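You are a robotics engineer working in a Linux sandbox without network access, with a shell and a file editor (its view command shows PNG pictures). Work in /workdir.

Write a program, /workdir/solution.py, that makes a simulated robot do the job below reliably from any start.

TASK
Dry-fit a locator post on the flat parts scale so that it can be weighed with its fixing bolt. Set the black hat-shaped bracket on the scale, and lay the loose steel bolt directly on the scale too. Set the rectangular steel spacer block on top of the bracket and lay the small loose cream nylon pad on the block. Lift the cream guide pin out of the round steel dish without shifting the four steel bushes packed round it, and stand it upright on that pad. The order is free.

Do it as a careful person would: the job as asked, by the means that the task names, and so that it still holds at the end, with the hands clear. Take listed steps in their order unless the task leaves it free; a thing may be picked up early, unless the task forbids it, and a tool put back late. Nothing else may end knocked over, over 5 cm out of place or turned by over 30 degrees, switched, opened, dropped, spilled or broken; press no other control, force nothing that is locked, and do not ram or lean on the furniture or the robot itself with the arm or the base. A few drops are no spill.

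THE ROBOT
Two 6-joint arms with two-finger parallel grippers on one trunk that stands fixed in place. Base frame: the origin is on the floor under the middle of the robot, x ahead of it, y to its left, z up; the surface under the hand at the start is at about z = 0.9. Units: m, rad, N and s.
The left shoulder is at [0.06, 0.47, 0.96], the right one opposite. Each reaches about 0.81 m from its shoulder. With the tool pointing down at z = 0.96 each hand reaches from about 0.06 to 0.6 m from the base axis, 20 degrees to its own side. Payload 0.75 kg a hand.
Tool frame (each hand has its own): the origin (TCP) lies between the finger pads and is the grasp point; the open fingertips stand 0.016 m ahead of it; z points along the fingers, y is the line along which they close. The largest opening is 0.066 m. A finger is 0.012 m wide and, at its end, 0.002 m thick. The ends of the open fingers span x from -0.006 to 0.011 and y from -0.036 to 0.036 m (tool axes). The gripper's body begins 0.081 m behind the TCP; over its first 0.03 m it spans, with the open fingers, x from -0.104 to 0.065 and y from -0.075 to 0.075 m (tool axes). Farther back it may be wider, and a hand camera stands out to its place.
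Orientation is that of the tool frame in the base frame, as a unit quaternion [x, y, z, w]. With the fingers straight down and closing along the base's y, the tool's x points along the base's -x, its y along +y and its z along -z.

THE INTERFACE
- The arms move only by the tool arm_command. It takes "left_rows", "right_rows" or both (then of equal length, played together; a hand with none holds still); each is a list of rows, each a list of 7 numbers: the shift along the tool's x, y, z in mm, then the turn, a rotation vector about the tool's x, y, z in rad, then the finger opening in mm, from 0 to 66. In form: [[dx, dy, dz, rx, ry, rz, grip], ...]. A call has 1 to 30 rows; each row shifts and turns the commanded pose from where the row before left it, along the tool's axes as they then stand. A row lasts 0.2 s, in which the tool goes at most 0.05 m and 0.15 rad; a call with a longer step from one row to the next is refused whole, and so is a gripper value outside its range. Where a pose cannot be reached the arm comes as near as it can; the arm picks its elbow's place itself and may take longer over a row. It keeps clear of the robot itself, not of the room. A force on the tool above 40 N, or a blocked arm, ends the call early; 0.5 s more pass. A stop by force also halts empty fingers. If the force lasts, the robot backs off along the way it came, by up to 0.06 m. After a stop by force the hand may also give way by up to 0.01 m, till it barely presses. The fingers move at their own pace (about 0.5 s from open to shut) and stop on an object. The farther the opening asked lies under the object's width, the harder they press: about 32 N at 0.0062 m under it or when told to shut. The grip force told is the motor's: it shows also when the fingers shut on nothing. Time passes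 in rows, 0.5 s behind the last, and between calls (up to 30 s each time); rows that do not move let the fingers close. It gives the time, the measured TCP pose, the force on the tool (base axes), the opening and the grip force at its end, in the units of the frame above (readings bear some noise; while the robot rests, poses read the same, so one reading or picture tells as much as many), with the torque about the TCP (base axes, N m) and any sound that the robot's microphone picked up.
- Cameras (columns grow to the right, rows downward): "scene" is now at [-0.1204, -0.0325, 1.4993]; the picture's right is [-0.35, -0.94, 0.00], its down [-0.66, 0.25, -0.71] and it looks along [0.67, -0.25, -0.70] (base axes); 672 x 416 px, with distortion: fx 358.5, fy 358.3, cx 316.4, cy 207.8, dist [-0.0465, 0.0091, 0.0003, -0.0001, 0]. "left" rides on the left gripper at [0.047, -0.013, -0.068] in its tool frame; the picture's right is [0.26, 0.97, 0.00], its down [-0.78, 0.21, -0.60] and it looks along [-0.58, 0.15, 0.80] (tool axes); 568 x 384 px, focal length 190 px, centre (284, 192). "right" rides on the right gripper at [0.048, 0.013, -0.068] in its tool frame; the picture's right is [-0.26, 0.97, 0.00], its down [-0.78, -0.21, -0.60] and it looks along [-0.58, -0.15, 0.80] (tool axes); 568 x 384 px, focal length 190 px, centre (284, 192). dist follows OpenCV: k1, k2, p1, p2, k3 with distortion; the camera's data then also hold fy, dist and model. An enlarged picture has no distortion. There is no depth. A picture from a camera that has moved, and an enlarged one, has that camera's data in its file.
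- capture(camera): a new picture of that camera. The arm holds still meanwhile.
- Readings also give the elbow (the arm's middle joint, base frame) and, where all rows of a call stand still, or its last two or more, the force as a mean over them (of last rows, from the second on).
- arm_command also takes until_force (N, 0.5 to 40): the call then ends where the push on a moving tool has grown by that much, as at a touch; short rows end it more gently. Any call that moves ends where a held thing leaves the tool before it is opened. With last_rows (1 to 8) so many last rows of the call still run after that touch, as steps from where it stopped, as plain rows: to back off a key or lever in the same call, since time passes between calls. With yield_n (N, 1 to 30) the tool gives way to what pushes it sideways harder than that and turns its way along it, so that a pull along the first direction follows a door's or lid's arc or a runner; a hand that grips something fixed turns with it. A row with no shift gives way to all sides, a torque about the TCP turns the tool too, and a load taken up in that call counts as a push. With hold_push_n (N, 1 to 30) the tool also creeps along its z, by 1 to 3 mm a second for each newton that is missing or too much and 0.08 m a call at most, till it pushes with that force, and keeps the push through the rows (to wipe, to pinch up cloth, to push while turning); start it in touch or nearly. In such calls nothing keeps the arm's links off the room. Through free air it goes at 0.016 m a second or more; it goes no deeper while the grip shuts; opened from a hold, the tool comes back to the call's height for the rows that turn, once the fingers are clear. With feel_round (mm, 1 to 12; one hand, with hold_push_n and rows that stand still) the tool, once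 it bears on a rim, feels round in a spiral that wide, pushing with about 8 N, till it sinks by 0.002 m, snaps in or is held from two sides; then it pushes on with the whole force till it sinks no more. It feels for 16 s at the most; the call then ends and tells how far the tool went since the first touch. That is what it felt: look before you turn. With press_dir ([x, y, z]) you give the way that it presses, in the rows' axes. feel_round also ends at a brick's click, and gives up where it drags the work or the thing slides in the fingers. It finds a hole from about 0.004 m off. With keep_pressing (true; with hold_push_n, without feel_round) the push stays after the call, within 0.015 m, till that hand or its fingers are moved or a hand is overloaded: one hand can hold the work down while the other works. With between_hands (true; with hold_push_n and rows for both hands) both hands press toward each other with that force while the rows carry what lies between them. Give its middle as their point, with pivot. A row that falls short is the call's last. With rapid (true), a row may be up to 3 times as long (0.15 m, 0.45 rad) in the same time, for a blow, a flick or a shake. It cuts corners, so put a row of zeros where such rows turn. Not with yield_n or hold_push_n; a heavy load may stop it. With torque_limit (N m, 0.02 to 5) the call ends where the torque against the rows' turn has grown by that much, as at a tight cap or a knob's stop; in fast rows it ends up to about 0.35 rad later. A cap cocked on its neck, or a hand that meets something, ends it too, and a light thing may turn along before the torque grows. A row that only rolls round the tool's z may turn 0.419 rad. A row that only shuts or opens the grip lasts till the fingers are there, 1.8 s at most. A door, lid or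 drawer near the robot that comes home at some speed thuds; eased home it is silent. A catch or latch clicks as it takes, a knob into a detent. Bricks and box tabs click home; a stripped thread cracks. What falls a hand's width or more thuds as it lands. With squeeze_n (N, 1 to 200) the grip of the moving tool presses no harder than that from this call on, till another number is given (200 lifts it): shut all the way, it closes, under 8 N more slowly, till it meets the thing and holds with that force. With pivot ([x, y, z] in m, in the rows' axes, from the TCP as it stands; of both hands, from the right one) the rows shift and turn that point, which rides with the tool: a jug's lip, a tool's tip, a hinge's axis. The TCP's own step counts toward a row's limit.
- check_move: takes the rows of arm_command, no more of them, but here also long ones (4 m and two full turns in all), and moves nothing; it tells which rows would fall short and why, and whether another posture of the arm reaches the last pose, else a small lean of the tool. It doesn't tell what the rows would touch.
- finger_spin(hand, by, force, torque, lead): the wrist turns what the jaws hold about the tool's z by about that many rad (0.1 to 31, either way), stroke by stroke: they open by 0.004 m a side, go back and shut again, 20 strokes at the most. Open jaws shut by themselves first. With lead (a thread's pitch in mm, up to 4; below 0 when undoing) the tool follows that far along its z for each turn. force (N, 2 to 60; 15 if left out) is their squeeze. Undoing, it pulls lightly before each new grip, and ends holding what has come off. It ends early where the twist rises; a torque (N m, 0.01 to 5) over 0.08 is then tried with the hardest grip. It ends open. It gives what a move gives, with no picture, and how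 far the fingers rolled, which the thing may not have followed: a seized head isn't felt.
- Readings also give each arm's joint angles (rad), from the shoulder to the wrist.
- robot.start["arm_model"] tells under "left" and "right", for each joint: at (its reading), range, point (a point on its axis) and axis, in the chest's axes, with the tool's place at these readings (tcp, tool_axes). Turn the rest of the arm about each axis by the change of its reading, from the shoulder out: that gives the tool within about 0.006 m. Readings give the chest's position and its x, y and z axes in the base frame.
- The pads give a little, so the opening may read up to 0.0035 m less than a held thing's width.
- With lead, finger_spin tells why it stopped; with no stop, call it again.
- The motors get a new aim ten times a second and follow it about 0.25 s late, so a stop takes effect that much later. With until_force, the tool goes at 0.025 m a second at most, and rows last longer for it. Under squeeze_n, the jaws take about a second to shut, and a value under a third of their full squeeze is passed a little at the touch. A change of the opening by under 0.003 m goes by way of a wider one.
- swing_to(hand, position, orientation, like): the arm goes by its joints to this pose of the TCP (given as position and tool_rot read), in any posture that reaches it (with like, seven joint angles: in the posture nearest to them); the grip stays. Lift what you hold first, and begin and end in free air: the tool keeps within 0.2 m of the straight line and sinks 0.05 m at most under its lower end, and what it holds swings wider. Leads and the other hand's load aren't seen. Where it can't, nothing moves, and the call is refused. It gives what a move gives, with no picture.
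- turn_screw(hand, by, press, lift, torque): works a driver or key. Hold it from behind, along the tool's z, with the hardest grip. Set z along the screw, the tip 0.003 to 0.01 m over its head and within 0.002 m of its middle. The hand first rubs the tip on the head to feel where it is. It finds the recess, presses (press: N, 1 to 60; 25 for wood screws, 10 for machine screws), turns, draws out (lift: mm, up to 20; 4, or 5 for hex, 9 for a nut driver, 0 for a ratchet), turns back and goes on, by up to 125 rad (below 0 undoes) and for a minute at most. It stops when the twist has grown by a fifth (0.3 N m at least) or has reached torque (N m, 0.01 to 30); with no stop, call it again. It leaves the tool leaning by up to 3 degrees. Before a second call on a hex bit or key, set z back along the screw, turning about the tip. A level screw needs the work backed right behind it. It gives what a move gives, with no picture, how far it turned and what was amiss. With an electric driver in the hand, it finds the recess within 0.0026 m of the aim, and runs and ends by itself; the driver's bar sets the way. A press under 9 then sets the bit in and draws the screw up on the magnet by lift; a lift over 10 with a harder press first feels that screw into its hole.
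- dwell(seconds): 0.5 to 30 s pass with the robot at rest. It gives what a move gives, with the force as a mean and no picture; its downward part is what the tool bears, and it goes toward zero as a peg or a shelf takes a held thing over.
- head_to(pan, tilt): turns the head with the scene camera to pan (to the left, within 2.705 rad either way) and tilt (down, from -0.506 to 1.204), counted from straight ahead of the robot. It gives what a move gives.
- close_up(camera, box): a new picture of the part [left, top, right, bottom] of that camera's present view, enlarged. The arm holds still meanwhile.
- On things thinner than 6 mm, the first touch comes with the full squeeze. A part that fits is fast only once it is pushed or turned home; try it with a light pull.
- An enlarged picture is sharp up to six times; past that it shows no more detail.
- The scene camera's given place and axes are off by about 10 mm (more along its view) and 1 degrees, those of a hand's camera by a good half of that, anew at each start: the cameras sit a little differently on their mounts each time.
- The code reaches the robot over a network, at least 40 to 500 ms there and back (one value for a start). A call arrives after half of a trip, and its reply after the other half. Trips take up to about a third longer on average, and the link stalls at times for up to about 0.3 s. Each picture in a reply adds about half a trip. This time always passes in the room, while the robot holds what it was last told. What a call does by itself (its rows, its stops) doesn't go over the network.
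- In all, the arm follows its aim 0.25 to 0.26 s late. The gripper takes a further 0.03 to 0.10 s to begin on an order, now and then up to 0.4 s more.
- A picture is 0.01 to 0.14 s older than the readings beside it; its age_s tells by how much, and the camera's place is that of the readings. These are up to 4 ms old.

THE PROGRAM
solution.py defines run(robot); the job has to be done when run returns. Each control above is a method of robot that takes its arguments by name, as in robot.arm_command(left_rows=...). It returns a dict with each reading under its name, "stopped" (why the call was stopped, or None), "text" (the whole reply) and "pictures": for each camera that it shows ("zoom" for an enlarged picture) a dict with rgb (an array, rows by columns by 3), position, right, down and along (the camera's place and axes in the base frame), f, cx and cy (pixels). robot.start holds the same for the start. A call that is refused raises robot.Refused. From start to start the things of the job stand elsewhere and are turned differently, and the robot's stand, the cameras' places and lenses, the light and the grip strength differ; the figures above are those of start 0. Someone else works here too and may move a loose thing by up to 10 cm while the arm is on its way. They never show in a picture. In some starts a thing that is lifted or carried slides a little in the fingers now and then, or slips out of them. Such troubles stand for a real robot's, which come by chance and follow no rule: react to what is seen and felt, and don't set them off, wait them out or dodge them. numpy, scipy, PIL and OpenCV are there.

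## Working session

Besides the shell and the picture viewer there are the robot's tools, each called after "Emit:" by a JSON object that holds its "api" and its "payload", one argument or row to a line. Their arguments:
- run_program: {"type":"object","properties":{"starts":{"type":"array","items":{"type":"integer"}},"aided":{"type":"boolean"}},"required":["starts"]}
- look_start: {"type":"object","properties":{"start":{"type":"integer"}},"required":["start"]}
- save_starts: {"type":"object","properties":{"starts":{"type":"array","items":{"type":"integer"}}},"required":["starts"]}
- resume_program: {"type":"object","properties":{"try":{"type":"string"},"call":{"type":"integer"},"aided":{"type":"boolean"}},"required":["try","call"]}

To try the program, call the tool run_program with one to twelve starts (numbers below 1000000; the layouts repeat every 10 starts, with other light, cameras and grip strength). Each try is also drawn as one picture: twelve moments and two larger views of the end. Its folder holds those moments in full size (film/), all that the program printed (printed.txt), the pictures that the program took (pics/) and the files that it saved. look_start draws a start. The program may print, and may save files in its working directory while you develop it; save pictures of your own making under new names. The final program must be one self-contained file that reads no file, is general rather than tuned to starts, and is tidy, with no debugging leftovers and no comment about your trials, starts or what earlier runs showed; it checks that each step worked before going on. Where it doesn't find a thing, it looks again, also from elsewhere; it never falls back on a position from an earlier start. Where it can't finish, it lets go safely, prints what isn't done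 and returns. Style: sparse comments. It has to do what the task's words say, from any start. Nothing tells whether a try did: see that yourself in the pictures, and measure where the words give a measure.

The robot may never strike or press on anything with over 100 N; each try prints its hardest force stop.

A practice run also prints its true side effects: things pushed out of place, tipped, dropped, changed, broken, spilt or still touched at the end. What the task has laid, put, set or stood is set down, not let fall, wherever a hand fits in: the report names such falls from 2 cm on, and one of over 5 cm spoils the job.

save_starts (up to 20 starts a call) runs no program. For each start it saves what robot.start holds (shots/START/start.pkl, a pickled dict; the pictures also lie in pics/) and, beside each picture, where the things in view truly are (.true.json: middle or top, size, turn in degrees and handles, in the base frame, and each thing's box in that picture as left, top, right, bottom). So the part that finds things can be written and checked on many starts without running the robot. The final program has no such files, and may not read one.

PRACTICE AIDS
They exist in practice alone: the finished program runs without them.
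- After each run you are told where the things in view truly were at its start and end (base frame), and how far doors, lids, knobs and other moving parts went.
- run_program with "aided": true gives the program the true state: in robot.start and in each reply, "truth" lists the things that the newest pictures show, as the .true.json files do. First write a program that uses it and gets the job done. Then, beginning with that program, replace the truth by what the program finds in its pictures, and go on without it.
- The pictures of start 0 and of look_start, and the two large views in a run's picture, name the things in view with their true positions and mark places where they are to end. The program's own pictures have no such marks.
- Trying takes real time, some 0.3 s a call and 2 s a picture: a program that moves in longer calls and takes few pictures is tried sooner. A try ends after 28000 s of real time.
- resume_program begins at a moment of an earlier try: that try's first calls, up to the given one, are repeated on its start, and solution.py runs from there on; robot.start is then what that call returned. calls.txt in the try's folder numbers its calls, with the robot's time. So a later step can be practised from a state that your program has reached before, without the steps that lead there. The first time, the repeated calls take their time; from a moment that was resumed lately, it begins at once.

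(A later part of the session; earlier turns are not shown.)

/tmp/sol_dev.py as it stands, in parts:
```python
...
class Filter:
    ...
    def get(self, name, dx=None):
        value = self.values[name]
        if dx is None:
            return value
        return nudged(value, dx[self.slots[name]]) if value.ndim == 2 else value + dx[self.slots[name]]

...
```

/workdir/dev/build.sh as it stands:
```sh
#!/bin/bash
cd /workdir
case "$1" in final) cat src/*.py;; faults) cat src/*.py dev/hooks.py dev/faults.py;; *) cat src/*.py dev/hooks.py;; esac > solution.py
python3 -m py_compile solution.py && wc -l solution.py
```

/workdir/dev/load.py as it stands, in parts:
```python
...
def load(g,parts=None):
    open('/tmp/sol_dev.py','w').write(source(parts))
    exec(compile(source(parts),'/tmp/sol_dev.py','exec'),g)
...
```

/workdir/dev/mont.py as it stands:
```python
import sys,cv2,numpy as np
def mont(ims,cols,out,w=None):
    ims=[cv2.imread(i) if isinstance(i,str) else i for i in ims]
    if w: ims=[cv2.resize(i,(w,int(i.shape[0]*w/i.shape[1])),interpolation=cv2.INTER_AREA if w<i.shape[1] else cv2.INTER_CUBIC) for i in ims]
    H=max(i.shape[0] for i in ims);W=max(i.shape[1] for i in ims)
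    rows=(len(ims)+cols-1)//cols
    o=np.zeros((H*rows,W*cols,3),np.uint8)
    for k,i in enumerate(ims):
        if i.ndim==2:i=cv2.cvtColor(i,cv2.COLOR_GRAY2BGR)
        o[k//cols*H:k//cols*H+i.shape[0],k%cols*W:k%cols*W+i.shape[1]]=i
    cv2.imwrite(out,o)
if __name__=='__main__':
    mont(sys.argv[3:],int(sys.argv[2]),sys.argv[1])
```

```bash
cd /workdir; dev/build.sh; sed -n '/^\[160\]/,/^\[187\]/p' runs/014_start34/trace.txt | cut -c1-200 | grep -v "see head  post"; python3 - <<'E'
import pickle,numpy as np
np.set_printoptions(precision=2,suppress=True,linewidth=200)
l=pickle.load(open('runs/014_start34/log.pkl','rb'))
for i in range(176,186):
    n,k,r=l[i]
    if isinstance(r,dict) and 'right_position' in r: print(i,n,len(k.get('right_rows',[])),np.array(r['right_position']),np.array(r['right_joint angles']),np.array(r['right_ft_force']),r['text'][:150].replace('\n',' '))
E
```

```text
1744 solution.py
[160] see head  pin 0.43[-126.4 -142.7   -8.6]
[160] see head  pin 0.40[-122.4 -143.5  -13.4]
[161] see head  pin 0.42[-125.6 -142.8   -9.1]
[161] see head  pin 0.44[-123.1 -143.3  -12.5]
[162] see head  pin 0.42[-123.1 -143.3  -12.5]
[163] fingers (0.022,) 0.0221 0.0
[163] plan pin right cost 0.9 (0.9) w 0.036 [ 636.1 -324.2  974.1] pitch 32 yaw -15 -> [ 423.1  -34.4 1044.5] pitch 32 yaw 75
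[164] drive right 466mm miss [-0.2 -0.  -2.1] q [ 0.3  4.4 -2.1 -0.1  4.8  0.8] F [13.2  3.9  3.7]
[165] fingers (np.float64(0.057999999999999996),) 0.0578 0.0
[166] see right  post 0.87 pin 0.07[ 156.7 -357.1    8. ] | tool moved [ 0.5  0.5 -0.6][ 0.2 -0.1 -0. ]
[166] see right  post 0.83 pin 0.71[ 174.6 -364.8    8. ] | tool moved [ 0.6  0.4 -0.6][ 0.1 -0.1 -0. ]
[166] see right  post 0.87 pin 0.24[ 156.7 -357.1    8. ] | tool moved [ 0.5  0.5 -0.6][ 0.2 -0.1 -0. ]
[166] TROUBLE the pin has shifted
[166] plan pin right cost 1.2 (1.2) w 0.036 [ 652.4 -331.6  973.1] pitch 46 yaw -15 -> [ 419.6  -32.3 1043.6] pitch 46 yaw 15
[167] drive right 13mm miss [-0.5  0.6 -2.5] q [ 1.1  0.4  7.1 -2.3 -5.1  0.5] F [-2.6 -0.9 -4.6]
[168] fingers (np.float64(0.057999999999999996),) 0.0578 0.0
[169] see right  post 0.89 pin 0.82[ 174.9 -364.4    8. ] | tool moved [0.1 0.  0.1][-0.2 -0.   0.1]
[170] drive right 50mm miss [-0.2  0.4  0.8] q [-1.  -2.7  1.4  6.7 -3.3 -4.9] F [ 2.3  1.3 -1.9]
[171] see right  post 0.72 pin 0.68[ 175.3 -365.1    7.8] | tool moved [-0.   0.2  0.3][-0.1 -0.1  0. ]
[171] see right  post 0.79 pin 0.65[ 174.5 -364.3    8. ] | tool moved [-0.1  0.2  0.2][-0.1 -0.   0. ]
[171] see right  post 0.84 pin 0.58[ 177.4 -365.7   10.9] | tool moved [-0.1  0.3  0.2][-0.  -0.1  0. ]
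[172] drive right 24mm miss [ 0.  -0.8  1.4] q [-0.6 -1.9 -0.8 -1.5  2.4  1.4] F [-2.3 -1.  -3. ]
[173] see right  post 0.82 pin 0.76[ 175.1 -364.8    7.8] | tool moved [-0.1 -0.1  0.4][-0.1 -0.   0. ]
[174] drive right 2mm miss [ 0.1 -0.9 -1.3] q [ 0.8  3.3 -0.7 -8.9  4.   6.5] F [ 1.6  0.4 -1.7]
[175] drive right 2mm miss [-0.1  1.3  2.5] q [ 0.4 -4.1 -1.3  8.  -1.6 -1.5] F [ 0.8  1.7 -1.7]
[176] drive right 3mm miss [0.4 0.3 0.7] q [ 0.6  0.6 -2.7 -0.6  1.2 -3.3] F [-3.1 -1.  -2.1]
[177] fingers (0.0, 4) 0.0357 3.1
[178] fingers (0.0,) 0.0357 32.0
[179] TROUBLE the right arm did not get where it was sent
[179] drive right 40mm miss [ -1.6   0.4 -37.6] q [ -4.   47.3  20.7  20.6 -11.1  14. ] F [  7.2  -2.4 -23. ]
[180] TROUBLE the right arm stopped: stopped in row 3 (right hand): the force on the tool passed its limit at 43 N (the readings are from after the stop); the commanded pose is now the measured one
[182] fingers (0.0,) 0.0354 32.3
[182] plan pin right cost 1.2 (0.0) w 0.0354 [ 652.  -331.3  975.7] pitch 42 yaw -16 -> [ 546.  -318.9  973.7] pitch 46 yaw -15
[183] TROUBLE the right arm stopped: stopped in row 13 (right hand): the force on the tool passed its limit at 43 N (the readings are from after the stop); the commanded pose is now the measured one
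[183] drive right 109mm miss [105.1 -12.  -18.4] q [-134.   341.  -506.6  254.    99.6 -343. ] F [ 2.9 -2.2 -3.2]
[184] TROUBLE the right arm stopped: stopped in row 10 (right hand): the force on the tool changed by as much as was asked; the commanded pose now lies on the row's line, as far along as the tool got
[185] fingers (0.0577,) 0.0575 0.0
[189] drive right 511mm miss [-0.4 -0.1 -1.7] q [-4.5 -3.6  8.4  2.4 -3.9 -1. ] F [-3.6 -0.8 -9.1]
[190] see head  scale 0.79 dish 0.82 bracket 0.84[0.8 1.2 0.1] bolt 0.72[-0.1  0.3 -0.5] block 0.90[-0.   0.7  0.3] pad 0.95[-0.6  0.6  0.4]
[191] see head  scale 0.76 bracket 0.87[0.8 1.2 0.1] bolt 0.71[-0.1  0.3 -0.5] block 0.94[-0.   0.7  0.3] pad 0.96[-0.6  0.6  0.5]
[191] see head  scale 0.76 bracket 0.87[0.8 1.2 0.1] bolt 0.71[-0.1  0.3 -0.5] block 0.94[-0.   0.7  0.3] pad 0.96[-0.6  0.6  0.5]
[191] see head  scale 0.76 bracket 0.87[0.8 1.2 0.1] bolt 0.69[-1.   0.4  0.5] block 0.94[0.  0.7 0.3] pad 0.96[-0.6  0.6  0.5]
[192] see head  scale 0.65 dish 0.94 pad 0.92[-0.6  0.6  0.5]
[195] see head  scale 0.78 dish 0.91 bracket 0.83[0.9 1.1 0.1] bolt 0.68[-0.1  0.3 -0.5] pad 0.94[-0.5  0.6  0.5]
[195] see head  pin 0.05[-33.8 118.6  22.1]
[195] see head 
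[195] see head 
[195] see head  pin 0.44[ 156.1 -357.     8. ]
[196] see head  pin 0.48[ 157.  -357.3    8. ]
[196] see head 
[196] see head 
[196] see head 
[196] see head 
[196] see head 
[196] see head 
[196] see head  pin 0.55[ -97.4 -143.   -11.1]
[197] see head  pin 0.50[ -96.8 -143.2  -11.1]
[197] see head  pin 0.42[-118.5 -143.2  -11.1]
[198] see head  pin 0.43[-118.1 -143.2  -11.1]
[198] see head  pin 0.54[ -97.5 -143.   -11.1]
[199] see head  pin 0.51[ -96.8 -143.1  -11.1]
[199] see head 
[199] see head 
[199] see head 
[199] see head  pin 0.32[ -94.5 -144.3  -11.1]
[199] see head  pin 0.41[-121.7 -143.7  -14. ]
[200] see head  pin 0.42[-124.2 -143.3  -10.9]
[200] see head  pin 0.34[ -96.2 -144.4  -11.1]
[200] plan pin right cost 5.1 (1.4) w 0.036 [ 388.  -111.1  941.8] pitch 12 yaw 0 -> [ 380.9 -198.6  923.9] pitch 12 yaw -210
[201] drive right 455mm miss [-0.9  0.2 -0.1] q [ 0.2 -0.8  1.3  3.5  0.6 -1. ] F [ 3.   3.4 -0.4]
[202] fingers (np.float64(0.057999999999999996),) 0.0575 0.1
[203] see right  scale 0.96 dish 0.94 bracket 0.83[0.8 1.1 0.1] block 0.71[0.1 0.6 0.3] pad 0.92[-0.4  0.6  0.4] pin 0.41[ -96.8 -143.2  -11.1] | tool moved [ 0.1 -0.2 -0. ][-0.  -0.1  0. ]
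[203] see right  scale 0.96 dish 0.94 bracket 0.83[0.8 1.1 0.1] block 0.71[0.1 0.6 0.3] pad 0.92[-0.4  0.6  0.4] pin 0.41[ -96.8 -143.2  -11.1] | tool moved [ 0.1 -0.2 -0. ][-0.  -0.1  0. ]
[203] see right  scale 0.93 dish 0.96 bracket 0.83[0.8 1.1 0.1] block 0.71[0.1 0.6 0.3] pad 0.91[-0.4  0.6  0.4] pin 0.59[ -96.1 -144.9  -19. ] | tool moved [ 0.1 -0.3  0.2][-0.  -0.1  0.1]
[203] TROUBLE the pin is not where it was
[204] drive right 455mm miss [ 0.9 -0.7  1. ] q [-0.9  3.6 -5.4 -1.6  0.3 -1.8] F [1.5 1.6 3.6]
[205] see head  scale 0.80 dish 0.79 bracket 0.83[0.8 1.1 0.1] bolt 0.68[-0.1  0.2 -0.5] block 0.90[0.1 0.6 0.3] pad 0.95[-0.5  0.5  0.4]
[206] see head  scale 0.79 bracket 0.83[0.8 1.1 0.1] bolt 0.71[-0.1  0.2 -0.5] block 0.90[0.1 0.6 0.3] pad 0.97[-0.5  0.5  0.4]
[206] see head  scale 0.79 bracket 0.83[0.8 1.1 0.1] bolt 0.72[-0.1  0.2 -0.5] block 0.90[0.1 0.6 0.3] pad 0.97[-0.5  0.5  0.4]
[206] see head  scale 0.78 bracket 0.83[0.8 1.1 0.1] bolt 0.71[-1.2  0.4  0.7] block 0.90[0.1 0.6 0.3] pad 0.97[-0.5  0.5  0.4]
[207] see head  scale 0.66 dish 0.94 pad 0.92[-0.5  0.5  0.4]
[210] see head  scale 0.78 dish 0.89 bracket 0.84[0.9 1.1 0.1] bolt 0.67[-0.1  0.2 -0.5] block 0.56[0.1 0.5 0.3] pad 0.93[-0.4  0.5  0.4]
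[210] see head  pin 0.11[-33.6 118.6  22. ]
[210] see head 
[210] see head 
[210] see head  pin 0.50[ 155.9 -357.     8. ]
[211] see head  pin 0.50[ 156.9 -357.4    8. ]
[211] see head 
[211] see head 
[211] see head 
[211] see head 
[211] see head 
[211] see head 
[211] see head  pin 0.55[ -97.4 -143.1  -11.1]
[212] see head  pin 0.50[ -96.7 -143.2  -11.1]
[212] see head  pin 0.54[ -97.6 -143.   -11.1]
[213] see head  pin 0.49[ -96.8 -143.2  -11.1]
[213] see head  pin 0.43[-118.3 -143.2  -11.1]
[214] see head  pin 0.48[-117.9 -143.2  -11.1]
[214] see head 
[214] see head 
[214] see head 
[214] see head  pin 0.34[ -94.5 -144.5  -11.1]
[214] see head  pin 0.35[ -98.6 -144.7  -11.1]
[214] see head  pin 0.40[-121.8 -143.6  -13.8]
[215] see head  pin 0.43[-123.9 -143.3  -11. ]
[220] see head  scale 0.81 dish 0.89 bracket 0.88[0.9 1.  0.1] bolt 0.64[-0.1  0.2 -0.5] block 0.96[0.1 0.5 0.3] pad 0.94[-0.4  0.5  0.4]
[220] see head  pin 0.23[-33.6 118.5  22. ]
[220] see head 
[220] see head 
[220] see head  pin 0.54[ 157.8 -358.5    8. ]
[221] see head  pin 0.57[ 159.2 -358.9    8. ]
[221] see head 
[221] see head 
[221] see head  pin 0.43[ 294.4 -450.8    8. ]
[222] see head  pin 0.41[ 294.4 -450.8    8. ]
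[222] see head 
[222] see head 
[222] see head 
[222] see head 
[222] see head  pin 0.53[ -97.3 -143.9  -11.1]
[223] see head  pin 0.54[ -96.6 -144.1  -11.1]
[223] see head 
[223] see head 
[223] see head 
[223] see head 
[223] see head 
[223] see head  pin 0.44[-111.1 -144.4  -14.4]
[224] see head  pin 0.41[-111.1 -144.4  -14.4]
[224] see head 
[224] plan pin right cost 1.7 (1.7) w 0.036 [ 638.1 -326.1  974.1] pitch 32 yaw -15 -> [ 421.2  -33.  1044.5] pitch 32 yaw 30
[225] drive right 468mm miss [-1.2 -0.6  1.2] q [ 0.9 -4.   2.5 -3.1  3.6  3.6] F [6.3 1.6 1.6]
[226] fingers (np.float64(0.057999999999999996),) 0.0575 0.0
[227] see right  post 0.85 pin 0.16[ 159.  -358.9    8. ] | tool moved [ 0.5  0.4 -0.5][ 0.2 -0.1 -0. ]
[227] see right  post 0.84 pin 0.51[ 174.9 -364.     8. ] | tool moved [ 0.5  0.4 -0.5][ 0.2 -0.1 -0. ]
[227] see right  post 0.85 pin 0.27[ 159.  -358.9    8. ] | tool moved [ 0.5  0.4 -0.5][ 0.2 -0.1 -0. ]
[227] TROUBLE the pin has shifted
[227] plan pin right cost 2.2 (2.2) w 0.036 [ 653.5 -333.9  973.6] pitch 40 yaw 30 -> [ 422.   -34.7 1044. ] pitch 40 yaw 60
[229] drive right 27mm miss [-0.9  0.9  2.3] q [ 1.4 -3.5 -1.8  0.1  4.2 -0.6] F [2.6 0.2 0. ]
[230] fingers (np.float64(0.057999999999999996),) 0.0575 0.0
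[231] see right  post 0.78 | tool moved [-0.5  0.2 -0.1][-0.2  0.2 -0. ]
[232] drive right 56mm miss [-0.2 -1.  -0.8] q [ 0.1 -1.2  3.7 -6.9 -3.6  2. ] F [ 0.3 -0.4 -1.1]
[233] see right  post 0.78 pin 0.51[ 175.6 -365.2    8. ] | tool moved [0.6 0.3 0.4][-0.2 -0.1 -0. ]
[233] see right  post 0.78 pin 0.49[ 175.7 -365.2    8. ] | tool moved [0.6 0.3 0.3][-0.2 -0.1 -0. ]
[233] see right  post 0.75 pin 0.89[ 177.1 -364.7    9.2] | tool moved [0.5 0.1 0.1][-0.1 -0.2 -0. ]
[234] drive right 2mm miss [-0.7  1.1  1. ] q [ 3.5 -4.7  5.4 -4.9 -6.4  2.6] F [7.8 0.7 1.3]
[235] drive right 24mm miss [ 0.1  0.2 -1.8] q [-1.5  4.6 -2.7  6.2  4.7 -4.9] F [ 5.6  0.9 -0.7]
[236] see right  post 0.74 | tool moved [-0.2 -0.1 -0.2][-0.1 -0.1 -0. ]
[237] drive right 3mm miss [-0.7 -0.6  0.3] q [-0.2 -3.2  3.8 -2.7 -1.   4.5] F [-6.2  0.4 -3.5]
[238] fingers (0.0, 4) 0.0357 3.3
[239] fingers (0.0,) 0.0357 32.1
[240] TROUBLE the right arm did not get where it was sent
[240] drive right 40mm miss [ -2.3  -0.6 -36.6] q [  4.7  41.8  27.3 -18.8 -10.1 -10.5] F [-11.5   2.4 -34.2]
[241] TROUBLE the right arm stopped: stopped in row 4 (right hand): the force on the tool passed its limit at 43 N (the readings are from after the stop); the commanded pose is now the measured one
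[243] fingers (0.0,) 0.0354 32.2
[243] plan pin right cost 1.2 (0.0) w 0.0354 [ 654.1 -336.2  978.6] pitch 36 yaw 31 -> [ 547.5 -324.2  974.4] pitch 40 yaw 60
[244] TROUBLE the right arm stopped: stopped in row 16 (right hand): the force on the tool passed its limit at 46 N (the readings are from after the stop); the commanded pose is now the measured one
[244] drive right 109mm miss [104.8 -14.1 -18.2] q [  62.2  303.2 -483.  -411.5    0.2  772.5] F [ 7.3  1.6 -0.4]
[245] TROUBLE the right arm stopped: stopped in row 10 (right hand): the force on the tool changed by as much as was asked; the commanded pose now lies on the row's line, as far along as the tool got
[246] fingers (0.0574,) 0.0575 0.1
[250] drive right 507mm miss [-0.3 -0.3 -1.1] q [ 3.5 -2.3  5.1 -4.9 -2.7  7.4] F [ 0.4 -3.3  7. ]
[253] see head  scale 0.81 dish 0.74 bracket 0.84[0.9 1.  0.1] bolt 0.71[-0.1  0.2 -0.5] block 0.90[0.1 0.5 0.3] pad 0.95[-0.5  0.6  0.5]
[254] see head  scale 0.72 bracket 0.84[0.9 1.  0.1] bolt 0.69[ 0.2  0.2 -0.5] block 0.94[0.2 0.5 0.3] pad 0.95[-0.5  0.6  0.5]
[254] see head  scale 0.71 bracket 0.84[0.9 1.  0.1] bolt 0.68[ 0.2  0.2 -0.5] block 0.94[0.2 0.5 0.3] pad 0.95[-0.5  0.6  0.5]
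[254] see head  scale 0.71 bracket 0.84[0.9 1.  0.1] bolt 0.67[-0.5  0.3  0.3] block 0.90[0.2 0.5 0.3] pad 0.95[-0.5  0.6  0.5]
[255] see head  scale 0.69 dish 0.93 pad 0.92[-0.5  0.6  0.5]
[258] see head  scale 0.80 dish 0.91 bracket 0.87[1.  1.  0.1] bolt 0.70[ 0.1  0.2 -0.4] pad 0.97[-0.4  0.6  0.5]
[258] see head  pin 0.12[-33.7 118.4  22. ]
[258] see head 
[258] see head 
[258] see head  pin 0.55[ 157.  -357.7    8. ]
[259] see head  pin 0.54[ 158.1 -358.     8. ]
[259] see head 
[259] see head 
[259] see head 
[259] see head 
[259] see head 
[259] see head 
[259] see head  pin 0.54[ -97.3 -143.1  -11.1]
[260] see head  pin 0.47[ -96.7 -143.1  -11.1]
[260] see head  pin 0.51[-123.  -143.1  -11.1]
[261] see head  pin 0.45[-123.  -143.2  -11.1]
[261] see head  pin 0.55[ -97.2 -142.9  -11.1]
[262] see head  pin 0.52[ -96.6 -143.2  -11.1]
[262] see head 
[262] see head 
[262] see head 
[262] see head  pin 0.49[ -84.9 -142.9   -9.7]
[263] see head  pin 0.46[ -84.2 -142.1   -6.5]
[263] see head  pin 0.46[-124.2 -143.   -11.4]
[264] see head  pin 0.40[-124.2 -143.   -11.4]
[264] see head  pin 0.48[-107.  -144.3  -17.6]
[265] see head  pin 0.39[-107.  -144.3  -17.6]
[265] plan pin right cost 1.8 (1.8) w 0.036 [ 637.3 -324.4  974.1] pitch 32 yaw -30 -> [ 422.4  -34.2 1044.6] pitch 32 yaw 59
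[266] drive right 471mm miss [-2.5 -0.6  1.7] q [ -0.7 -12.4  14.8   4.1  -2.5  -0.5] F [-15.8  -7.5  -8.6]
[267] fingers (np.float64(0.057999999999999996),) 0.0575 0.1
[268] see right  post 0.76 pin 0.22[ 158. -358.    8.] | tool moved [ 0.3  0.1 -0.4][ 0.  -0.1 -0. ]
[268] see right  post 0.76 pin 0.80[ 174.8 -364.8    8. ] | tool moved [ 0.4  0.  -0.5][-0.  -0.1 -0. ]
[268] TROUBLE the pin has shifted
[268] plan pin right cost 1.4 (1.4) w 0.036 [ 653.5 -334.7  973.6] pitch 40 yaw 30 -> [ 422.9  -35.1 1044.1] pitch 40 yaw 74
[270] drive right 33mm miss [ 0.3 -2.   2.4] q [-2.3 -3.7 -0.9 -4.7 -0.6  0.8] F [11.7  0.5  5.1]
[271] fingers (np.float64(0.057999999999999996),) 0.0575 0.1
[272] see right  post 0.80 pin 0.87[ 175.7 -365.8    8. ] | tool moved [ 0.   0.6 -0.2][-0.1 -0.1 -0. ]
[273] drive right 56mm miss [ 0.1 -0.6 -4.1] q [-0.9  5.8  1.5 -0.1 -0.2 -5. ] F [8.4 0.8 0. ]
[274] see right  post 0.76 pin 0.92[ 175.7 -365.4    8. ] | tool moved [ 0.  -0.   0.3][-0.1 -0.  -0. ]
[275] drive right 4mm miss [0.1 0.4 1.1] q [ 0.3 -1.6  0.6  2.6 -2.4 -3.9] F [10.6  1.1  3.2]
[276] drive right 24mm miss [-0.6 -0.  -0.7] q [-0.5 -1.   4.2  3.5 -1.9 -4.8] F [-5.3 -0.7 -3.9]
[277] see right  post 0.66 pin 0.83[ 175.7 -365.7    8. ] | tool moved [ 0.1 -0.2  0.3][-0.1  0.  -0. ]
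[278] fingers (0.0, 4) 0.0357 3.2
[279] fingers (0.0,) 0.0354 32.7
[280] TROUBLE the right arm did not get where it was sent
[280] drive right 40mm miss [ -2.4  -0.8 -36.6] q [  4.5  43.1  24.9 -20.4  -7.2  -0.6] F [ -1.9   2.9 -30.5]
[281] TROUBLE the right arm stopped: stopped in row 4 (right hand): the force on the tool passed its limit at 45 N (the readings are from after the stop); the commanded pose is now the measured one
[283] fingers (0.0,) 0.0354 32.8
[283] plan pin right cost 1.2 (0.0) w 0.0354 [ 652.1 -337.   977.1] pitch 35 yaw 30 -> [ 546.1 -317.7  973.7] pitch 40 yaw -30
[284] TROUBLE the right arm stopped: stopped in row 16 (right hand): the force on the tool passed its limit at 46 N (the readings are from after the stop); the commanded pose is now the measured one
[284] drive right 110mm miss [107.7 -16.2 -12. ] q [ -362.5   267.   -429.    941.7   -77.1 -1784.1] F [11.3  0.4  2.5]
[285] TROUBLE the right arm stopped: stopped in row 10 (right hand): the force on the tool changed by as much as was asked; the commanded pose now lies on the row's line, as far along as the tool got
[286] fingers (0.0574,) 0.0571 0.2
[290] drive right 507mm miss [ 0.6  0.2 -0.9] q [10.8  0.3  3.1 -7.3 -3.4  9.5] F [1.8 0.6 6. ]
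[291] see head  scale 0.80 dish 0.76 bracket 0.83[0.9 1.  0.1] bolt 0.72[-0.   0.2 -0.4] block 0.90[0.2 0.5 0.3] pad 0.96[-0.6  0.6  0.5]
[292] see head  scale 0.77 bracket 0.86[0.9 1.  0.1] bolt 0.71[ 0.   0.3 -0.4] block 0.90[0.2 0.5 0.3] pad 0.95[-0.5  0.6  0.6]
[292] see head  scale 0.77 bracket 0.86[0.9 1.  0.1] bolt 0.72[ 0.   0.3 -0.4] block 0.90[0.2 0.5 0.3] pad 0.95[-0.5  0.6  0.6]
[292] see head  scale 0.77 bracket 0.86[0.9 1.  0.1] bolt 0.71[-0.4  0.4  0.1] block 0.90[0.2 0.5 0.3] pad 0.95[-0.5  0.6  0.6]
[293] see head  scale 0.69 dish 0.93 pad 0.92[-0.5  0.6  0.6]
[296] see head  scale 0.78 dish 0.90 bracket 0.87[0.9 1.  0.1] bolt 0.69[ 0.   0.3 -0.4] pad 0.96[-0.5  0.6  0.6]
[296] see head  pin 0.08[-33.7 118.4  22.1]
[296] see head 
[296] see head 
[296] see head  pin 0.47[ 156.6 -357.6    8. ]
[297] see head  pin 0.56[ 157.  -357.7    8. ]
[297] see head 
[297] see head 
[297] see head 
[297] see head 
[297] see head 
[297] see head  pin 0.53[ -97.3 -143.   -11.1]
[298] see head  pin 0.53[ -96.6 -143.2  -11.1]
[298] see head 
[298] see head  pin 0.54[ -97.2 -142.9  -11.1]
[299] see head  pin 0.52[ -96.6 -143.1  -11.1]
[299] see head  pin 0.44[-120.5 -143.   -11.1]
[300] see head  pin 0.37[-120.5 -143.   -11.1]
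[300] see head 
[300] see head 
[300] see head  pin 0.49[ -84.9 -142.9   -9.7]
[301] see head  pin 0.42[ -83.6 -142.    -6.1]
[301] see head 
[301] see head  pin 0.33[ -96.2 -145.   -11.1]
[301] see head  pin 0.45[-118.7 -143.   -11.1]
[302] see head  pin 0.43[-119.7 -142.8   -8.6]
176 arm_command 6 [ 0.65 -0.34  0.97] [ 0.35  0.52  0.    1.32 -0.65  0.75  1.02] [-3.1 -1.  -2.1] t: 374.4 left_position: [0.258, 0.4409, 1.2003] left_tool_rot: [-0.015, 0.994, 0.018, 0.109] left_ft_force: [-0.7, -0.2, 0.1] left_ft_torque: [-0.01, 
177 arm_command 2 [ 0.65 -0.34  0.97] [ 0.35  0.52  0.    1.32 -0.65  0.75  1.02] [8.7 3.  0.3] t: 377.9 left_position: [0.258, 0.4409, 1.2003] left_tool_rot: [-0.015, 0.994, 0.018, 0.109] left_ft_force: [-0.9, 0.4, -0.1] left_mean force: [-0.23,
178 arm_command 2 [ 0.65 -0.34  0.97] [ 0.35  0.52  0.    1.32 -0.65  0.75  1.02] [-4.7 -2.9 -0.9] t: 379.0 left_position: [0.258, 0.4409, 1.2003] left_tool_rot: [-0.015, 0.994, 0.018, 0.109] left_ft_force: [-0.5, -0.1, -0.2] left_mean force: [-0.19
179 arm_command 17 [ 0.65 -0.34  0.97] [ 0.35  0.53  0.    1.25 -0.56  0.83  0.93] [  7.2  -2.4 -23. ] t: 383.1 left_position: [0.258, 0.4409, 1.2003] left_tool_rot: [-0.015, 0.994, 0.018, 0.109] left_ft_force: [-0.8, 0.3, -0.4] left_ft_torque: [0.02, 0
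180 arm_command 5 [ 0.65 -0.34  0.97] [ 0.35  0.54  0.    1.24 -0.55  0.84  0.93] [ 3.5 -1.4 -3. ] t: 384.2 left_position: [0.258, 0.4408, 1.2003] left_tool_rot: [-0.015, 0.994, 0.018, 0.109] left_ft_force: [0.0, 0.3, 0.9] left_ft_torque: [-0.01, 0.
181 swing_to 0 [ 0.65 -0.34  0.97] [ 0.35  0.54  0.    1.25 -0.56  0.84  0.93] [-2.2 -0.6  6. ] t: 385.1 left_position: [0.258, 0.4409, 1.2003] left_tool_rot: [-0.015, 0.994, 0.018, 0.109] left_ft_force: [-0.4, 0.4, 0.1] left_ft_torque: [0.0, -0.
182 arm_command 2 [ 0.65 -0.34  0.97] [ 0.35  0.54  0.    1.25 -0.56  0.84  0.93] [-2.5 -0.6  6.1] t: 386.1 left_position: [0.258, 0.4409, 1.2002] left_tool_rot: [-0.015, 0.994, 0.018, 0.109] left_ft_force: [-0.9, 0.5, 0.1] left_mean force: [-0.41, 
183 arm_command 30 [ 0.65 -0.34  0.97] [ 0.34  0.54  0.    1.23 -0.53  0.86  0.91] [ 2.9 -2.2 -3.2] t: 390.2 left_position: [0.258, 0.4408, 1.2002] left_tool_rot: [-0.015, 0.994, 0.018, 0.109] left_ft_force: [-0.7, 0.4, 0.6] left_ft_torque: [0.0, 0.0
184 arm_command 30 [ 0.65 -0.34  0.97] [ 0.35  0.52  0.    1.29 -0.59  0.79  0.97] [-12.8  -5.7  -5. ] t: 392.7 left_position: [0.258, 0.4409, 1.2002] left_tool_rot: [-0.015, 0.994, 0.018, 0.109] left_ft_force: [-0.2, 0.6, 0.1] left_ft_torque: [0.02, 0.
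185 arm_command 2 [ 0.65 -0.34  0.97] [ 0.35  0.52  0.    1.29 -0.6   0.79  0.98] [-2.5 -1.6 -0.8] t: 394.8 left_position: [0.258, 0.4409, 1.2002] left_tool_rot: [-0.015, 0.994, 0.018, 0.109] left_ft_force: [-1.0, -0.1, 0.3] left_mean force: [-0.42,
```

View /workdir/runs/014_start34/film.png

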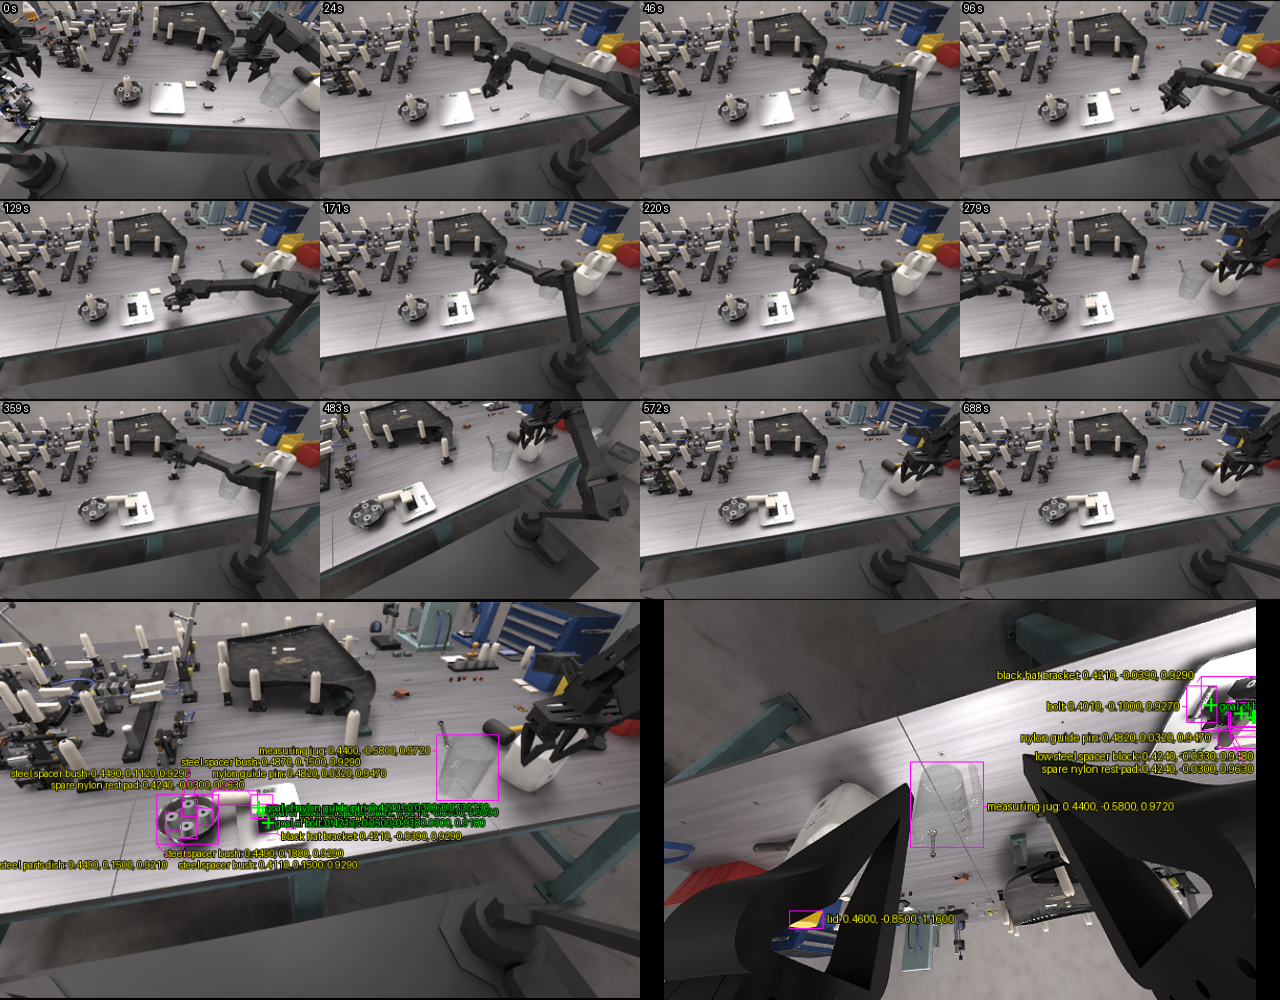

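```bash
cd /workdir && grep -B8 -A3 "^\[78\] TROUBLE" runs/014_start39/trace.txt | cut -c1-200; grep "plan" runs/014_start39/trace.txt | cut -c1-140; echo; sed -n '/^\[53\] TROUBLE/,/^\[89\] TROUBLE/p' runs/014_start30/trace.txt | grep -v "see head\|see right $\|see left $" | cut -c1-150 | sed 's/| tool.*//' | awk '{printf "%s; ", $0} END{print ""}' | sed 's/see //g' | cut -c1-3500; ls runs/014_start30/pics | grep -v json | sed -n '28,62p' | tr '\n' ' '
```

```text
[74] fingers (0.0,) 0.0395 32.9
[75] drive right 40mm miss [-1.1  1.2  0.5] q [ 2.  -1.8 -0.6  6.3  0.6 -5.8] F [ 1.7  4.8 -1.2]
[76] see right  post 0.81 scale 1.00 pad 0.96[ 2.5  6.3 -0. ] block 0.88[ 3.2  4.6 -0.2] inhand[0.  0.  0.2][ 0.1 -2.   0.4] | tool moved [0.3 0.2 0.2][-0.   0.1 -0. ]
[76] plan block right cost 0.0 (0.0) w 0.0395 [ 337.9 -254.5  959.7] pitch 22 yaw 2 -> [438.6 -56.9 958.8] pitch 20 yaw -269
[77] drive right 224mm miss [ 1.4 -1.5  5.5] q [ -2.5 -10.5   0.6  -3.5  -1.2  -2.2] F [2.1 2.2 0.6]
[78] see right  scale 0.81 dish 0.85 pin 0.83[-1.4  5.2  0. ] block 0.99[0.3 5.6 1.2] inhand[ 0.2  0.2 -0.9][-0.2  2.8 -0.2] bracket 0.18[45.6 35.  -0.2] | tool moved [-0.5  0.4 -0.4][-0.   0.1 -0. ]
[78] see right  scale 0.81 dish 0.85 pin 0.83[-1.4  5.2  0. ] block 0.99[0.3 5.6 1.2] inhand[ 0.2  0.2 -0.9][-0.2  2.8 -0.2] bracket 0.23[45.6 35.  -0.2] | tool moved [-0.5  0.4 -0.4][-0.   0.1 -0. ]
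[78] see right  scale 0.81 dish 0.85 pin 0.83[-1.4  5.2  0. ] block 0.99[0.3 5.6 1.2] inhand[ 0.2  0.2 -0.9][-0.2  2.8 -0.2] bracket 0.20[45.6 35.  -0.2] | tool moved [-0.5  0.4 -0.4][-0.   0.1 -0. ]
[78] TROUBLE the bracket is not where it was
[79] fingers (0.0,) 0.0395 32.9
[79] plan block right cost 1.6 (0.0) w 0.0395 [440.1 -58.4 986.2] pitch 21 yaw -270 -> [ 448.  -200.2  918. ] pitch 23 yaw 0
[81] drive right 151mm miss [-1.2 -1.7 -1.9] q [-1.6  0.2  4.7  1.9  2.5 -2.6] F [ 4.9  3.6 -0.7]
[13] plan bracket right cost 0.3 (0.2) w 0.044 [ 529.7 -401.4  925.9] pitch 22 yaw -92 -> [429.2 -44.7 944. ] pitch 22 yaw 0
[29] plan bracket right cost 0.1 (0.0) w 0.0432 [ 535.5 -388.   963.8] pitch 22 yaw -92 -> [433.9 -52.4 944.6] pitch 22 yaw 0
[40] plan bolt right cost 1.8 (0.3) w 0.0096 [ 317.8 -371.6  918.2] pitch -25 yaw 44 -> [396.7   6.3 936.1] pitch -25 yaw -180
[52] plan bolt right cost 1.4 (0.0) w 0.0083 [ 320.5 -370.9  958.4] pitch -25 yaw 47 -> [397.    5.4 936.5] pitch -25 yaw -179
[65] plan block right cost 0.0 (0.0) w 0.04 [ 336.6 -256.   919.1] pitch 22 yaw 1 -> [438.2 -58.4 959.1] pitch 22 yaw -270
[76] plan block right cost 0.0 (0.0) w 0.0395 [ 337.9 -254.5  959.7] pitch 22 yaw 2 -> [438.6 -56.9 958.8] pitch 20 yaw -269
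[79] plan block right cost 1.6 (0.0) w 0.0395 [440.1 -58.4 986.2] pitch 21 yaw -270 -> [ 448.  -200.2  918. ] pitch 23 yaw 0
[98] plan bracket right cost 0.2 (0.0) w 0.044 [391.  -84.3 943.8] pitch 22 yaw 0 -> [433.7 -64.7 944.5] pitch 22 yaw 1
[98] plan bracket left cost 3.2 (1.4) w 0.044 [387.2 -84.4 940.6] pitch 58 yaw 0 -> [419.9 -64.9 941.3] pitch 58 yaw 1
[109] plan bracket right cost 0.2 (0.0) w 0.0432 [392.8 -84.8 986.5] pitch 22 yaw -0 -> [433.9 -64.7 945.2] pitch 23 yaw 0
[118] plan block right cost 0.0 (0.0) w 0.04 [ 448.3 -196.   919.4] pitch 22 yaw 1 -> [436.2 -63.1 959.4] pitch 22 yaw 0
[128] plan block right cost 0.0 (0.0) w 0.0395 [ 448.6 -196.8  959.1] pitch 22 yaw 0 -> [440.  -66.9 957.5] pitch 23 yaw -270
[140] plan pad right cost 0.2 (0.2) w 0.046 [ 549.4 -236.6  919.3] pitch 22 yaw -258 -> [440.7 -64.3 975.5] pitch 22 yaw 90
[150] plan pad right cost 0.0 (0.0) w 0.0447 [ 550.1 -235.8  959.1] pitch 22 yaw -258 -> [440.6 -63.6 975.6] pitch 21 yaw 89
[160] plan pin right cost 1.3 (1.2) w 0.036 [460.  151.1 986.1] pitch 58 yaw 60 -> [ 439.5  -65.4 1042.5] pitch 58 yaw 75
[160] plan pin left cost 0.2 (0.2) w 0.036 [461.4 159.7 987.1] pitch 46 yaw -75 -> [ 438.7  -56.7 1043.5] pitch 46 yaw -60
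[193] plan pin right cost 1.4 (1.3) w 0.036 [465.7 149.5 986.2] pitch 58 yaw 60 -> [ 442.6  -68.2 1042.4] pitch 58 yaw 75
[193] plan pin left cost 0.2 (0.2) w 0.036 [467.1 158.  987.2] pitch 46 yaw -75 -> [ 441.8  -59.5 1043.4] pitch 46 yaw -60
[208] plan pin left cost 0.0 (0.0) w 0.0341 [ 465.7  159.5 1023.5] pitch 45 yaw -75 -> [ 441.6  -59.6 1041.5] pitch 46 yaw -60

[53] TROUBLE the bolt is not where it was; [55] drive right 302mm miss [-0.8 -0.2 -0. ] q [-2.5 -3.6  2.1 -0.1 -1.1 -1.5] F [0.5 2.3 1.1]; [76] drive right 254mm miss [ 0.1 -0.6 -0.8] q [ 1.1 -1.5  4.1 -4.6 -2.8 -0.6] F [-1.5 -0.8 -4.4]; [77] right  scale 0.86 block 0.72[-0.6 -3.2  0.1] ; [77] right  ; [77] right  ; [77] right  ; [77] right  ; [77] right  ; [77] right  ; [77] right  ; [77] right  ; [77] right  ; [77] right  ; [77] right  ; [77] right  ; [77] right  ; [77] right  ; [77] right  ; [77] right  ; [77] right  pad 0.97[-0.7 -2.3  0. ] ; [77] right  pad 0.97[-0.7 -2.4  0. ] ; [77] right  bolt 0.49[-66.8 565.   -0.5] ; [77] right  bolt 0.50[-66.8 565.   -0.5] ; [77] right  bolt 0.47[-86.1 571.2  -0.5] ; [77] right  bolt 0.48[-86.5 571.2  -0.5] ; [77] right  ; [77] right  bolt 0.82[223.9 249.2  13.5] ; [77] right  bolt 0.81[223.8 249.6  13.5] ; [78] drive right 253mm miss [-0.9  1.   0.2] q [ 1.3 -3.7  1.3  2.9  0.8  3.2] F [ 0.6  2.9 -1. ]; [79] drive left 383mm miss [-0.9  0.2  0.1] q [-1.8 -4.   5.7  1.3 -3.5  1.7] F [ 6.7 -9.6  7.9]; [80] eye True [99. 96.] [ 1.3  8.1  0.7 -2.5  2.   4.2]; [80] left  post 0.77 scale 0.88 dish 0.80 block 0.53[-0.3 -3.4  0.1] bracket 0.80[ 0.3 -3.5  0.1] pad 0.85[-0.5 -2.8  0. ] ; [81] drive left 32mm miss [0.3 0.1 0.7] q [ 1.5 -0.  -2.4 -2.5  0.1 -3.2] F [ 5.3 -8.3  3.6]; [82] left  scale 0.89 dish 0.92 bracket 0.85[ 0.6 -3.9  0.1] ; [83] drive left 211mm miss [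 0.2 -0.9  1.4] q [-3.1 -0.1 -4.2  2.2 -0.6 -5.7] F [ 0.2 -0.8 -0.2]; [84] left  post 0.86 scale 0.78 dish 0.81 ; [84] left  pin 0.77[ 2.8 -4.   0.1] ; [84] left  pin 0.75[ 2.9 -4.1  0.1] ; [85] drive left 208mm miss [ 0.1 -0.5 -2.6] q [-3.5 -0.4  9.3  1.3 -3.6 -1.2] F [ 2.7 -1.3  5.5]; [85] plan bolt right cost 1.5 (1.2) w 0.0096 [ 548.  -266.5  932.2] pitch 22 yaw -254 -> [491.1 -94.  936.4] pitch 22 yaw 90; [87] drive right 445mm miss [ 1.4 -2.1  3.1] q [ -3.1  -0.6 -10.5  -3.9   4.8   2.8] F [-3.6 -1.3 -3.4]; [88] fingers (np.float64(0.031599999999999996),) 0.032 0.1; [89] right  post 0.75 scale 0.70 dish 0.72 block 0.95[-0.9 -4.8  0.1] pad 0.84[-1.2 -4.4  0. ] bolt 0.08[223.2 247.8  13.5] pin 0.72[ 2.4 -4.7  0.; [89] right  post 0.75 scale 0.70 dish 0.72 block 0.95[-0.9 -4.8  0.1] pad 0.84[-1.2 -4.4  0. ] bolt 0.31[223.2 247.8  13.5] pin 0.72[ 2.4 -4.7  0.; [89] right  post 0.75 scale 0.70 dish 0.72 block 0.95[-0.9 -4.8  0.1] pad 0.84[-1.2 -4.4  0. ] bolt 0.22[223.2 247.8  13.5] pin 0.72[ 2.4 -4.7  0.; [89] TROUBLE the bolt is not where it was; 
053_right.png 056_right.png 061_right.png 064_right.png 069_scene.png 070_zoom.png 071_zoom.png 072_zoom.png 073_zoom.png 074_zoom.png 075_zoom.png 076_zoom.png 077_zoom.png 080_scene.png 081_zoom.png 082_zoom.png 083_zoom.png 085_scene.png 086_zoom.png 087_zoom.png 088_zoom.png 090_right.png 094_left.png 097_left.png 099_left.png 105_right.png 110_scene.png 111_zoom.png 112_zoom.png 113_zoom.png 114_zoom.png 115_zoom.png 116_zoom.png 117_zoom.png 118_zoom.png 
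```

```bash
cd /workdir && python3 - <<'E'
import glob,re,collections
best=collections.defaultdict(list)
for f in sorted(glob.glob('runs/01[1-4]*/trace.txt')):
    b=collections.defaultdict(float)
    for l in open(f):
        if 'plan' in l or 'drive' in l: break
        m=re.findall(r' ([a-z]+) (\d\.\d\d)',l)
        if len(m)==1: b[m[0][0]]=max(b[m[0][0]],float(m[0][1]))
    for k,v in b.items(): best[k].append(v)
for k,v in best.items(): print(k,sorted(v)[:6],len(v))
E
sed -n '/^\[120\] TROUBLE/,$p' runs/014_start33/trace.txt | grep -v "see head $" | sed 's/| tool.*//' | python3 -c "
import sys,re
for l in sys.stdin:
    m=re.findall(r' (pad|pin) (\d\.\d\d)(\[[^\]]*\])?',l)
    if 'plan' in l or 'TROUBLE' in l: print('\n'+l.strip()[:110])
    elif m and 'see' in l: print(l.split()[0]+l.split()[2][0],*[a+b+re.sub(' +',' ',c) for a,b,c in m],end='; ')
" | cut -c1-1100 | head -24; python3 dev/mont.py view/m3.png 2 $(ls runs/014_start33/pics/*zoom.png | sed -n '13p;20p') $(ls runs/014_start33/pics/*right.png | tail -2)
```

```text
post [0.74, 0.75, 0.79, 0.83, 0.83, 0.84] 28
scale [0.85, 0.86, 0.86, 0.88, 0.88, 0.89] 28
dish [0.71, 0.73, 0.73, 0.73, 0.73, 0.73] 28
pin [0.86, 0.86, 0.88, 0.88, 0.9, 0.9] 27
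bracket [0.83, 0.84, 0.84, 0.85, 0.85, 0.86] 28
pad [0.89, 0.91, 0.91, 0.92, 0.92, 0.93] 27
block [0.74, 0.74, 0.74, 0.74, 0.75, 0.77] 28
bolt [0.73, 0.74, 0.77, 0.8, 0.82, 0.82] 27

[120] TROUBLE injected drop
[125]h pad0.05[-5. 46.4 19.1]; [125]h pad0.43[-26. 60.2 19. ]; [125]h pad0.37[-5. 46.4 19.1]; [131]h pin0.17[163.1 77.9 51.8]; [131]h pin0.34[ 87.5 102.1 38. ]; [131]h pin0.90[-1.9 2.6 1. ]; [132]h pin0.96[-2.1 2.7 1. ]; [132]h pad0.50[333.6 544.7 -37. ]; [133]h pad0.32[333.6 544.7 -37. ]; [133]h pad0.30[ 314. -230.3 -37. ]; [133]h pad0.59[-48.7 52.3 4.2]; [134]h pad0.57[-48.7 53.3 4.2]; [134]h pad0.69[-46.2 49. 4.1]; [135]h pad0.59[-44.5 50. 2.6]; 
[136] plan pad right cost 0.2 (0.1) w 0.046 [400.9 -86.7 976.9] pitch 40 yaw -0 -> [ 452.3 -122.2  969.6] pitc

[136] plan pad left cost 2.9 (2.3) w 0.046 [399.8 -85.  975.5] pitch 51 yaw -13 -> [451.  -66.2 970.8] pitch -
[139]r pad0.52[-48.7 53.3 4.1]; [139]r pad0.58[-50.3 58.6 4.1]; [139]r pad0.59[-47.7 55.8 1.7]; [141]r pad0.41[-48.7 53.3 4.1]; [141]r pad0.38[-48.7 53.3 4.1]; [141]r pad0.48[-49.3 57. -2.3]; 
[141] TROUBLE the pad is not where it was
[144]h pin0.96[-2.1 2.5 1.1] pad0.49[-49.1 53.7 4.1]; [145]h pin1.00[-2.1 2.5 1.1] pad0.60[-48.9 53.3 4.1]; [145]h pin1.00[-2.1 2.5 1.1] pad0.61[-48.9 53.7 4.1]; [145]h pin1.00[-2.1 2.5 1.1] pad0.74[-51.1 51.7 6.6]; [146]h pad0.60[-49. 53.3 4.2]; [147]h pad0.68[-48.9 53.2 4.2]; [148]h pin1.00[-2. 2.4 1.1] pad0.44[-48.9 53.2 4.2]; 
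[148] plan pad right cost 0.6 (0.6) w 0.046 [400.7 -86.8 976.9] pitch 40 yaw 0 -> [ 452.3 -122.3  969.8] pitch

[148] plan pad left cost 4.1 (3.7) w 0.046 [399.8 -84.2 975.5] pitch 51 yaw -20 -> [450.3 -66.3 970.6] pitch -
[151]r pad0.53[-48.5 53.8 4.1]; [151]r pad0.56[-49.9 57.7 4.1]; [151]r pad0.59[-48.7 55.4 3.2]; [153]r pad0.29[-48.4 53.8 4.1]; [153]r pad0.35[-48.4 53.8 4.1]; [153]r pad0.44[-48. 53. -3.1]; 
[153] TROUBLE the pad is not where it was
[156]h pin0.95[-2. 2.4 1.1] pad0.52[-48.8 53.7 4. ]; [157]h pin1.00[-2. 2.4 1.1] pad0.64[-48.7 53.1 4.1]; [157]h pin1.00[-2. 2.4 1.1] pad0.62[-48.7 53.3 4.1]; [157]h pin1.00[-2. 2.4 1.1] pad0.74[-50.3 51.4 5.8]; [158]h pad0.62[-48.8 53.1 4.1]; [159]h pad0.68[-48.8 53.1 4.2]; [160]h pin1.00[-1.9 2.3 1.2] pad0.47[-48.8 53.1 4.2]; 
[160] plan pad right cost 1.7 (1.4) w 0.046 [401.9 -87.5 977.7] pitch 32 yaw 6 -> [423.2 -91.9 968.7] pitch -5

[160] plan pad left cost 3.7 (3.4) w 0.046 [400.2 -85.4 976.2] pitch 46 yaw -13 -> [451.7 -64.9 970.5] pitch -
[163]r pad0.53[-49.6 53.5 4.1]; [163]r pad0.53[-49.5 55.9 4.1]; [163]r pad0.60[-47.7 55.1 5.8]; [165]r pad0.36[-49.5 53.5 4.1]; [165]r pad0.40[-49.5 53.5 4.1]; [165]r pad0.46[-50.1 56.2 0.2]; 
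[165] TROUBLE the pad is not where it was
[168]h pin0.96[-2. 2.3 1.2] pad0.49[-48.9 53.5 4.2]; [169]h pin1.00[-1.9 2.3 1.2] pad0.62[-48.8 53.1 4.3]; [169]h pin1.00[-1.9 2.3 1.2] pad0.61[-48.8 53.1 4.3]; [169]h pin1.00[-1.9 2.3 1.2] pad0.75[-50.6 51.3 6.2]; [170]h pad0.59[-48.9 53.1 4.3]; [171]h pad0.70[-48.9 53. 4.4]; [172]h pin1.00[-1.9 2.3 1.2] pad0.50[-48.9 53. 4.4]; 
[172] plan pad right cost 0.7 (0.6) w 0.046 [399.9 -87.  976.4] pitch 46 yaw 0 -> [ 452.2 -121.   970.8] pitch

[172] plan pad left cost 3.3 (2.7) w 0.046 [399.5 -85.3 975.8] pitch 51 yaw -13 -> [451.6 -65.6 971.2] pitch -
```

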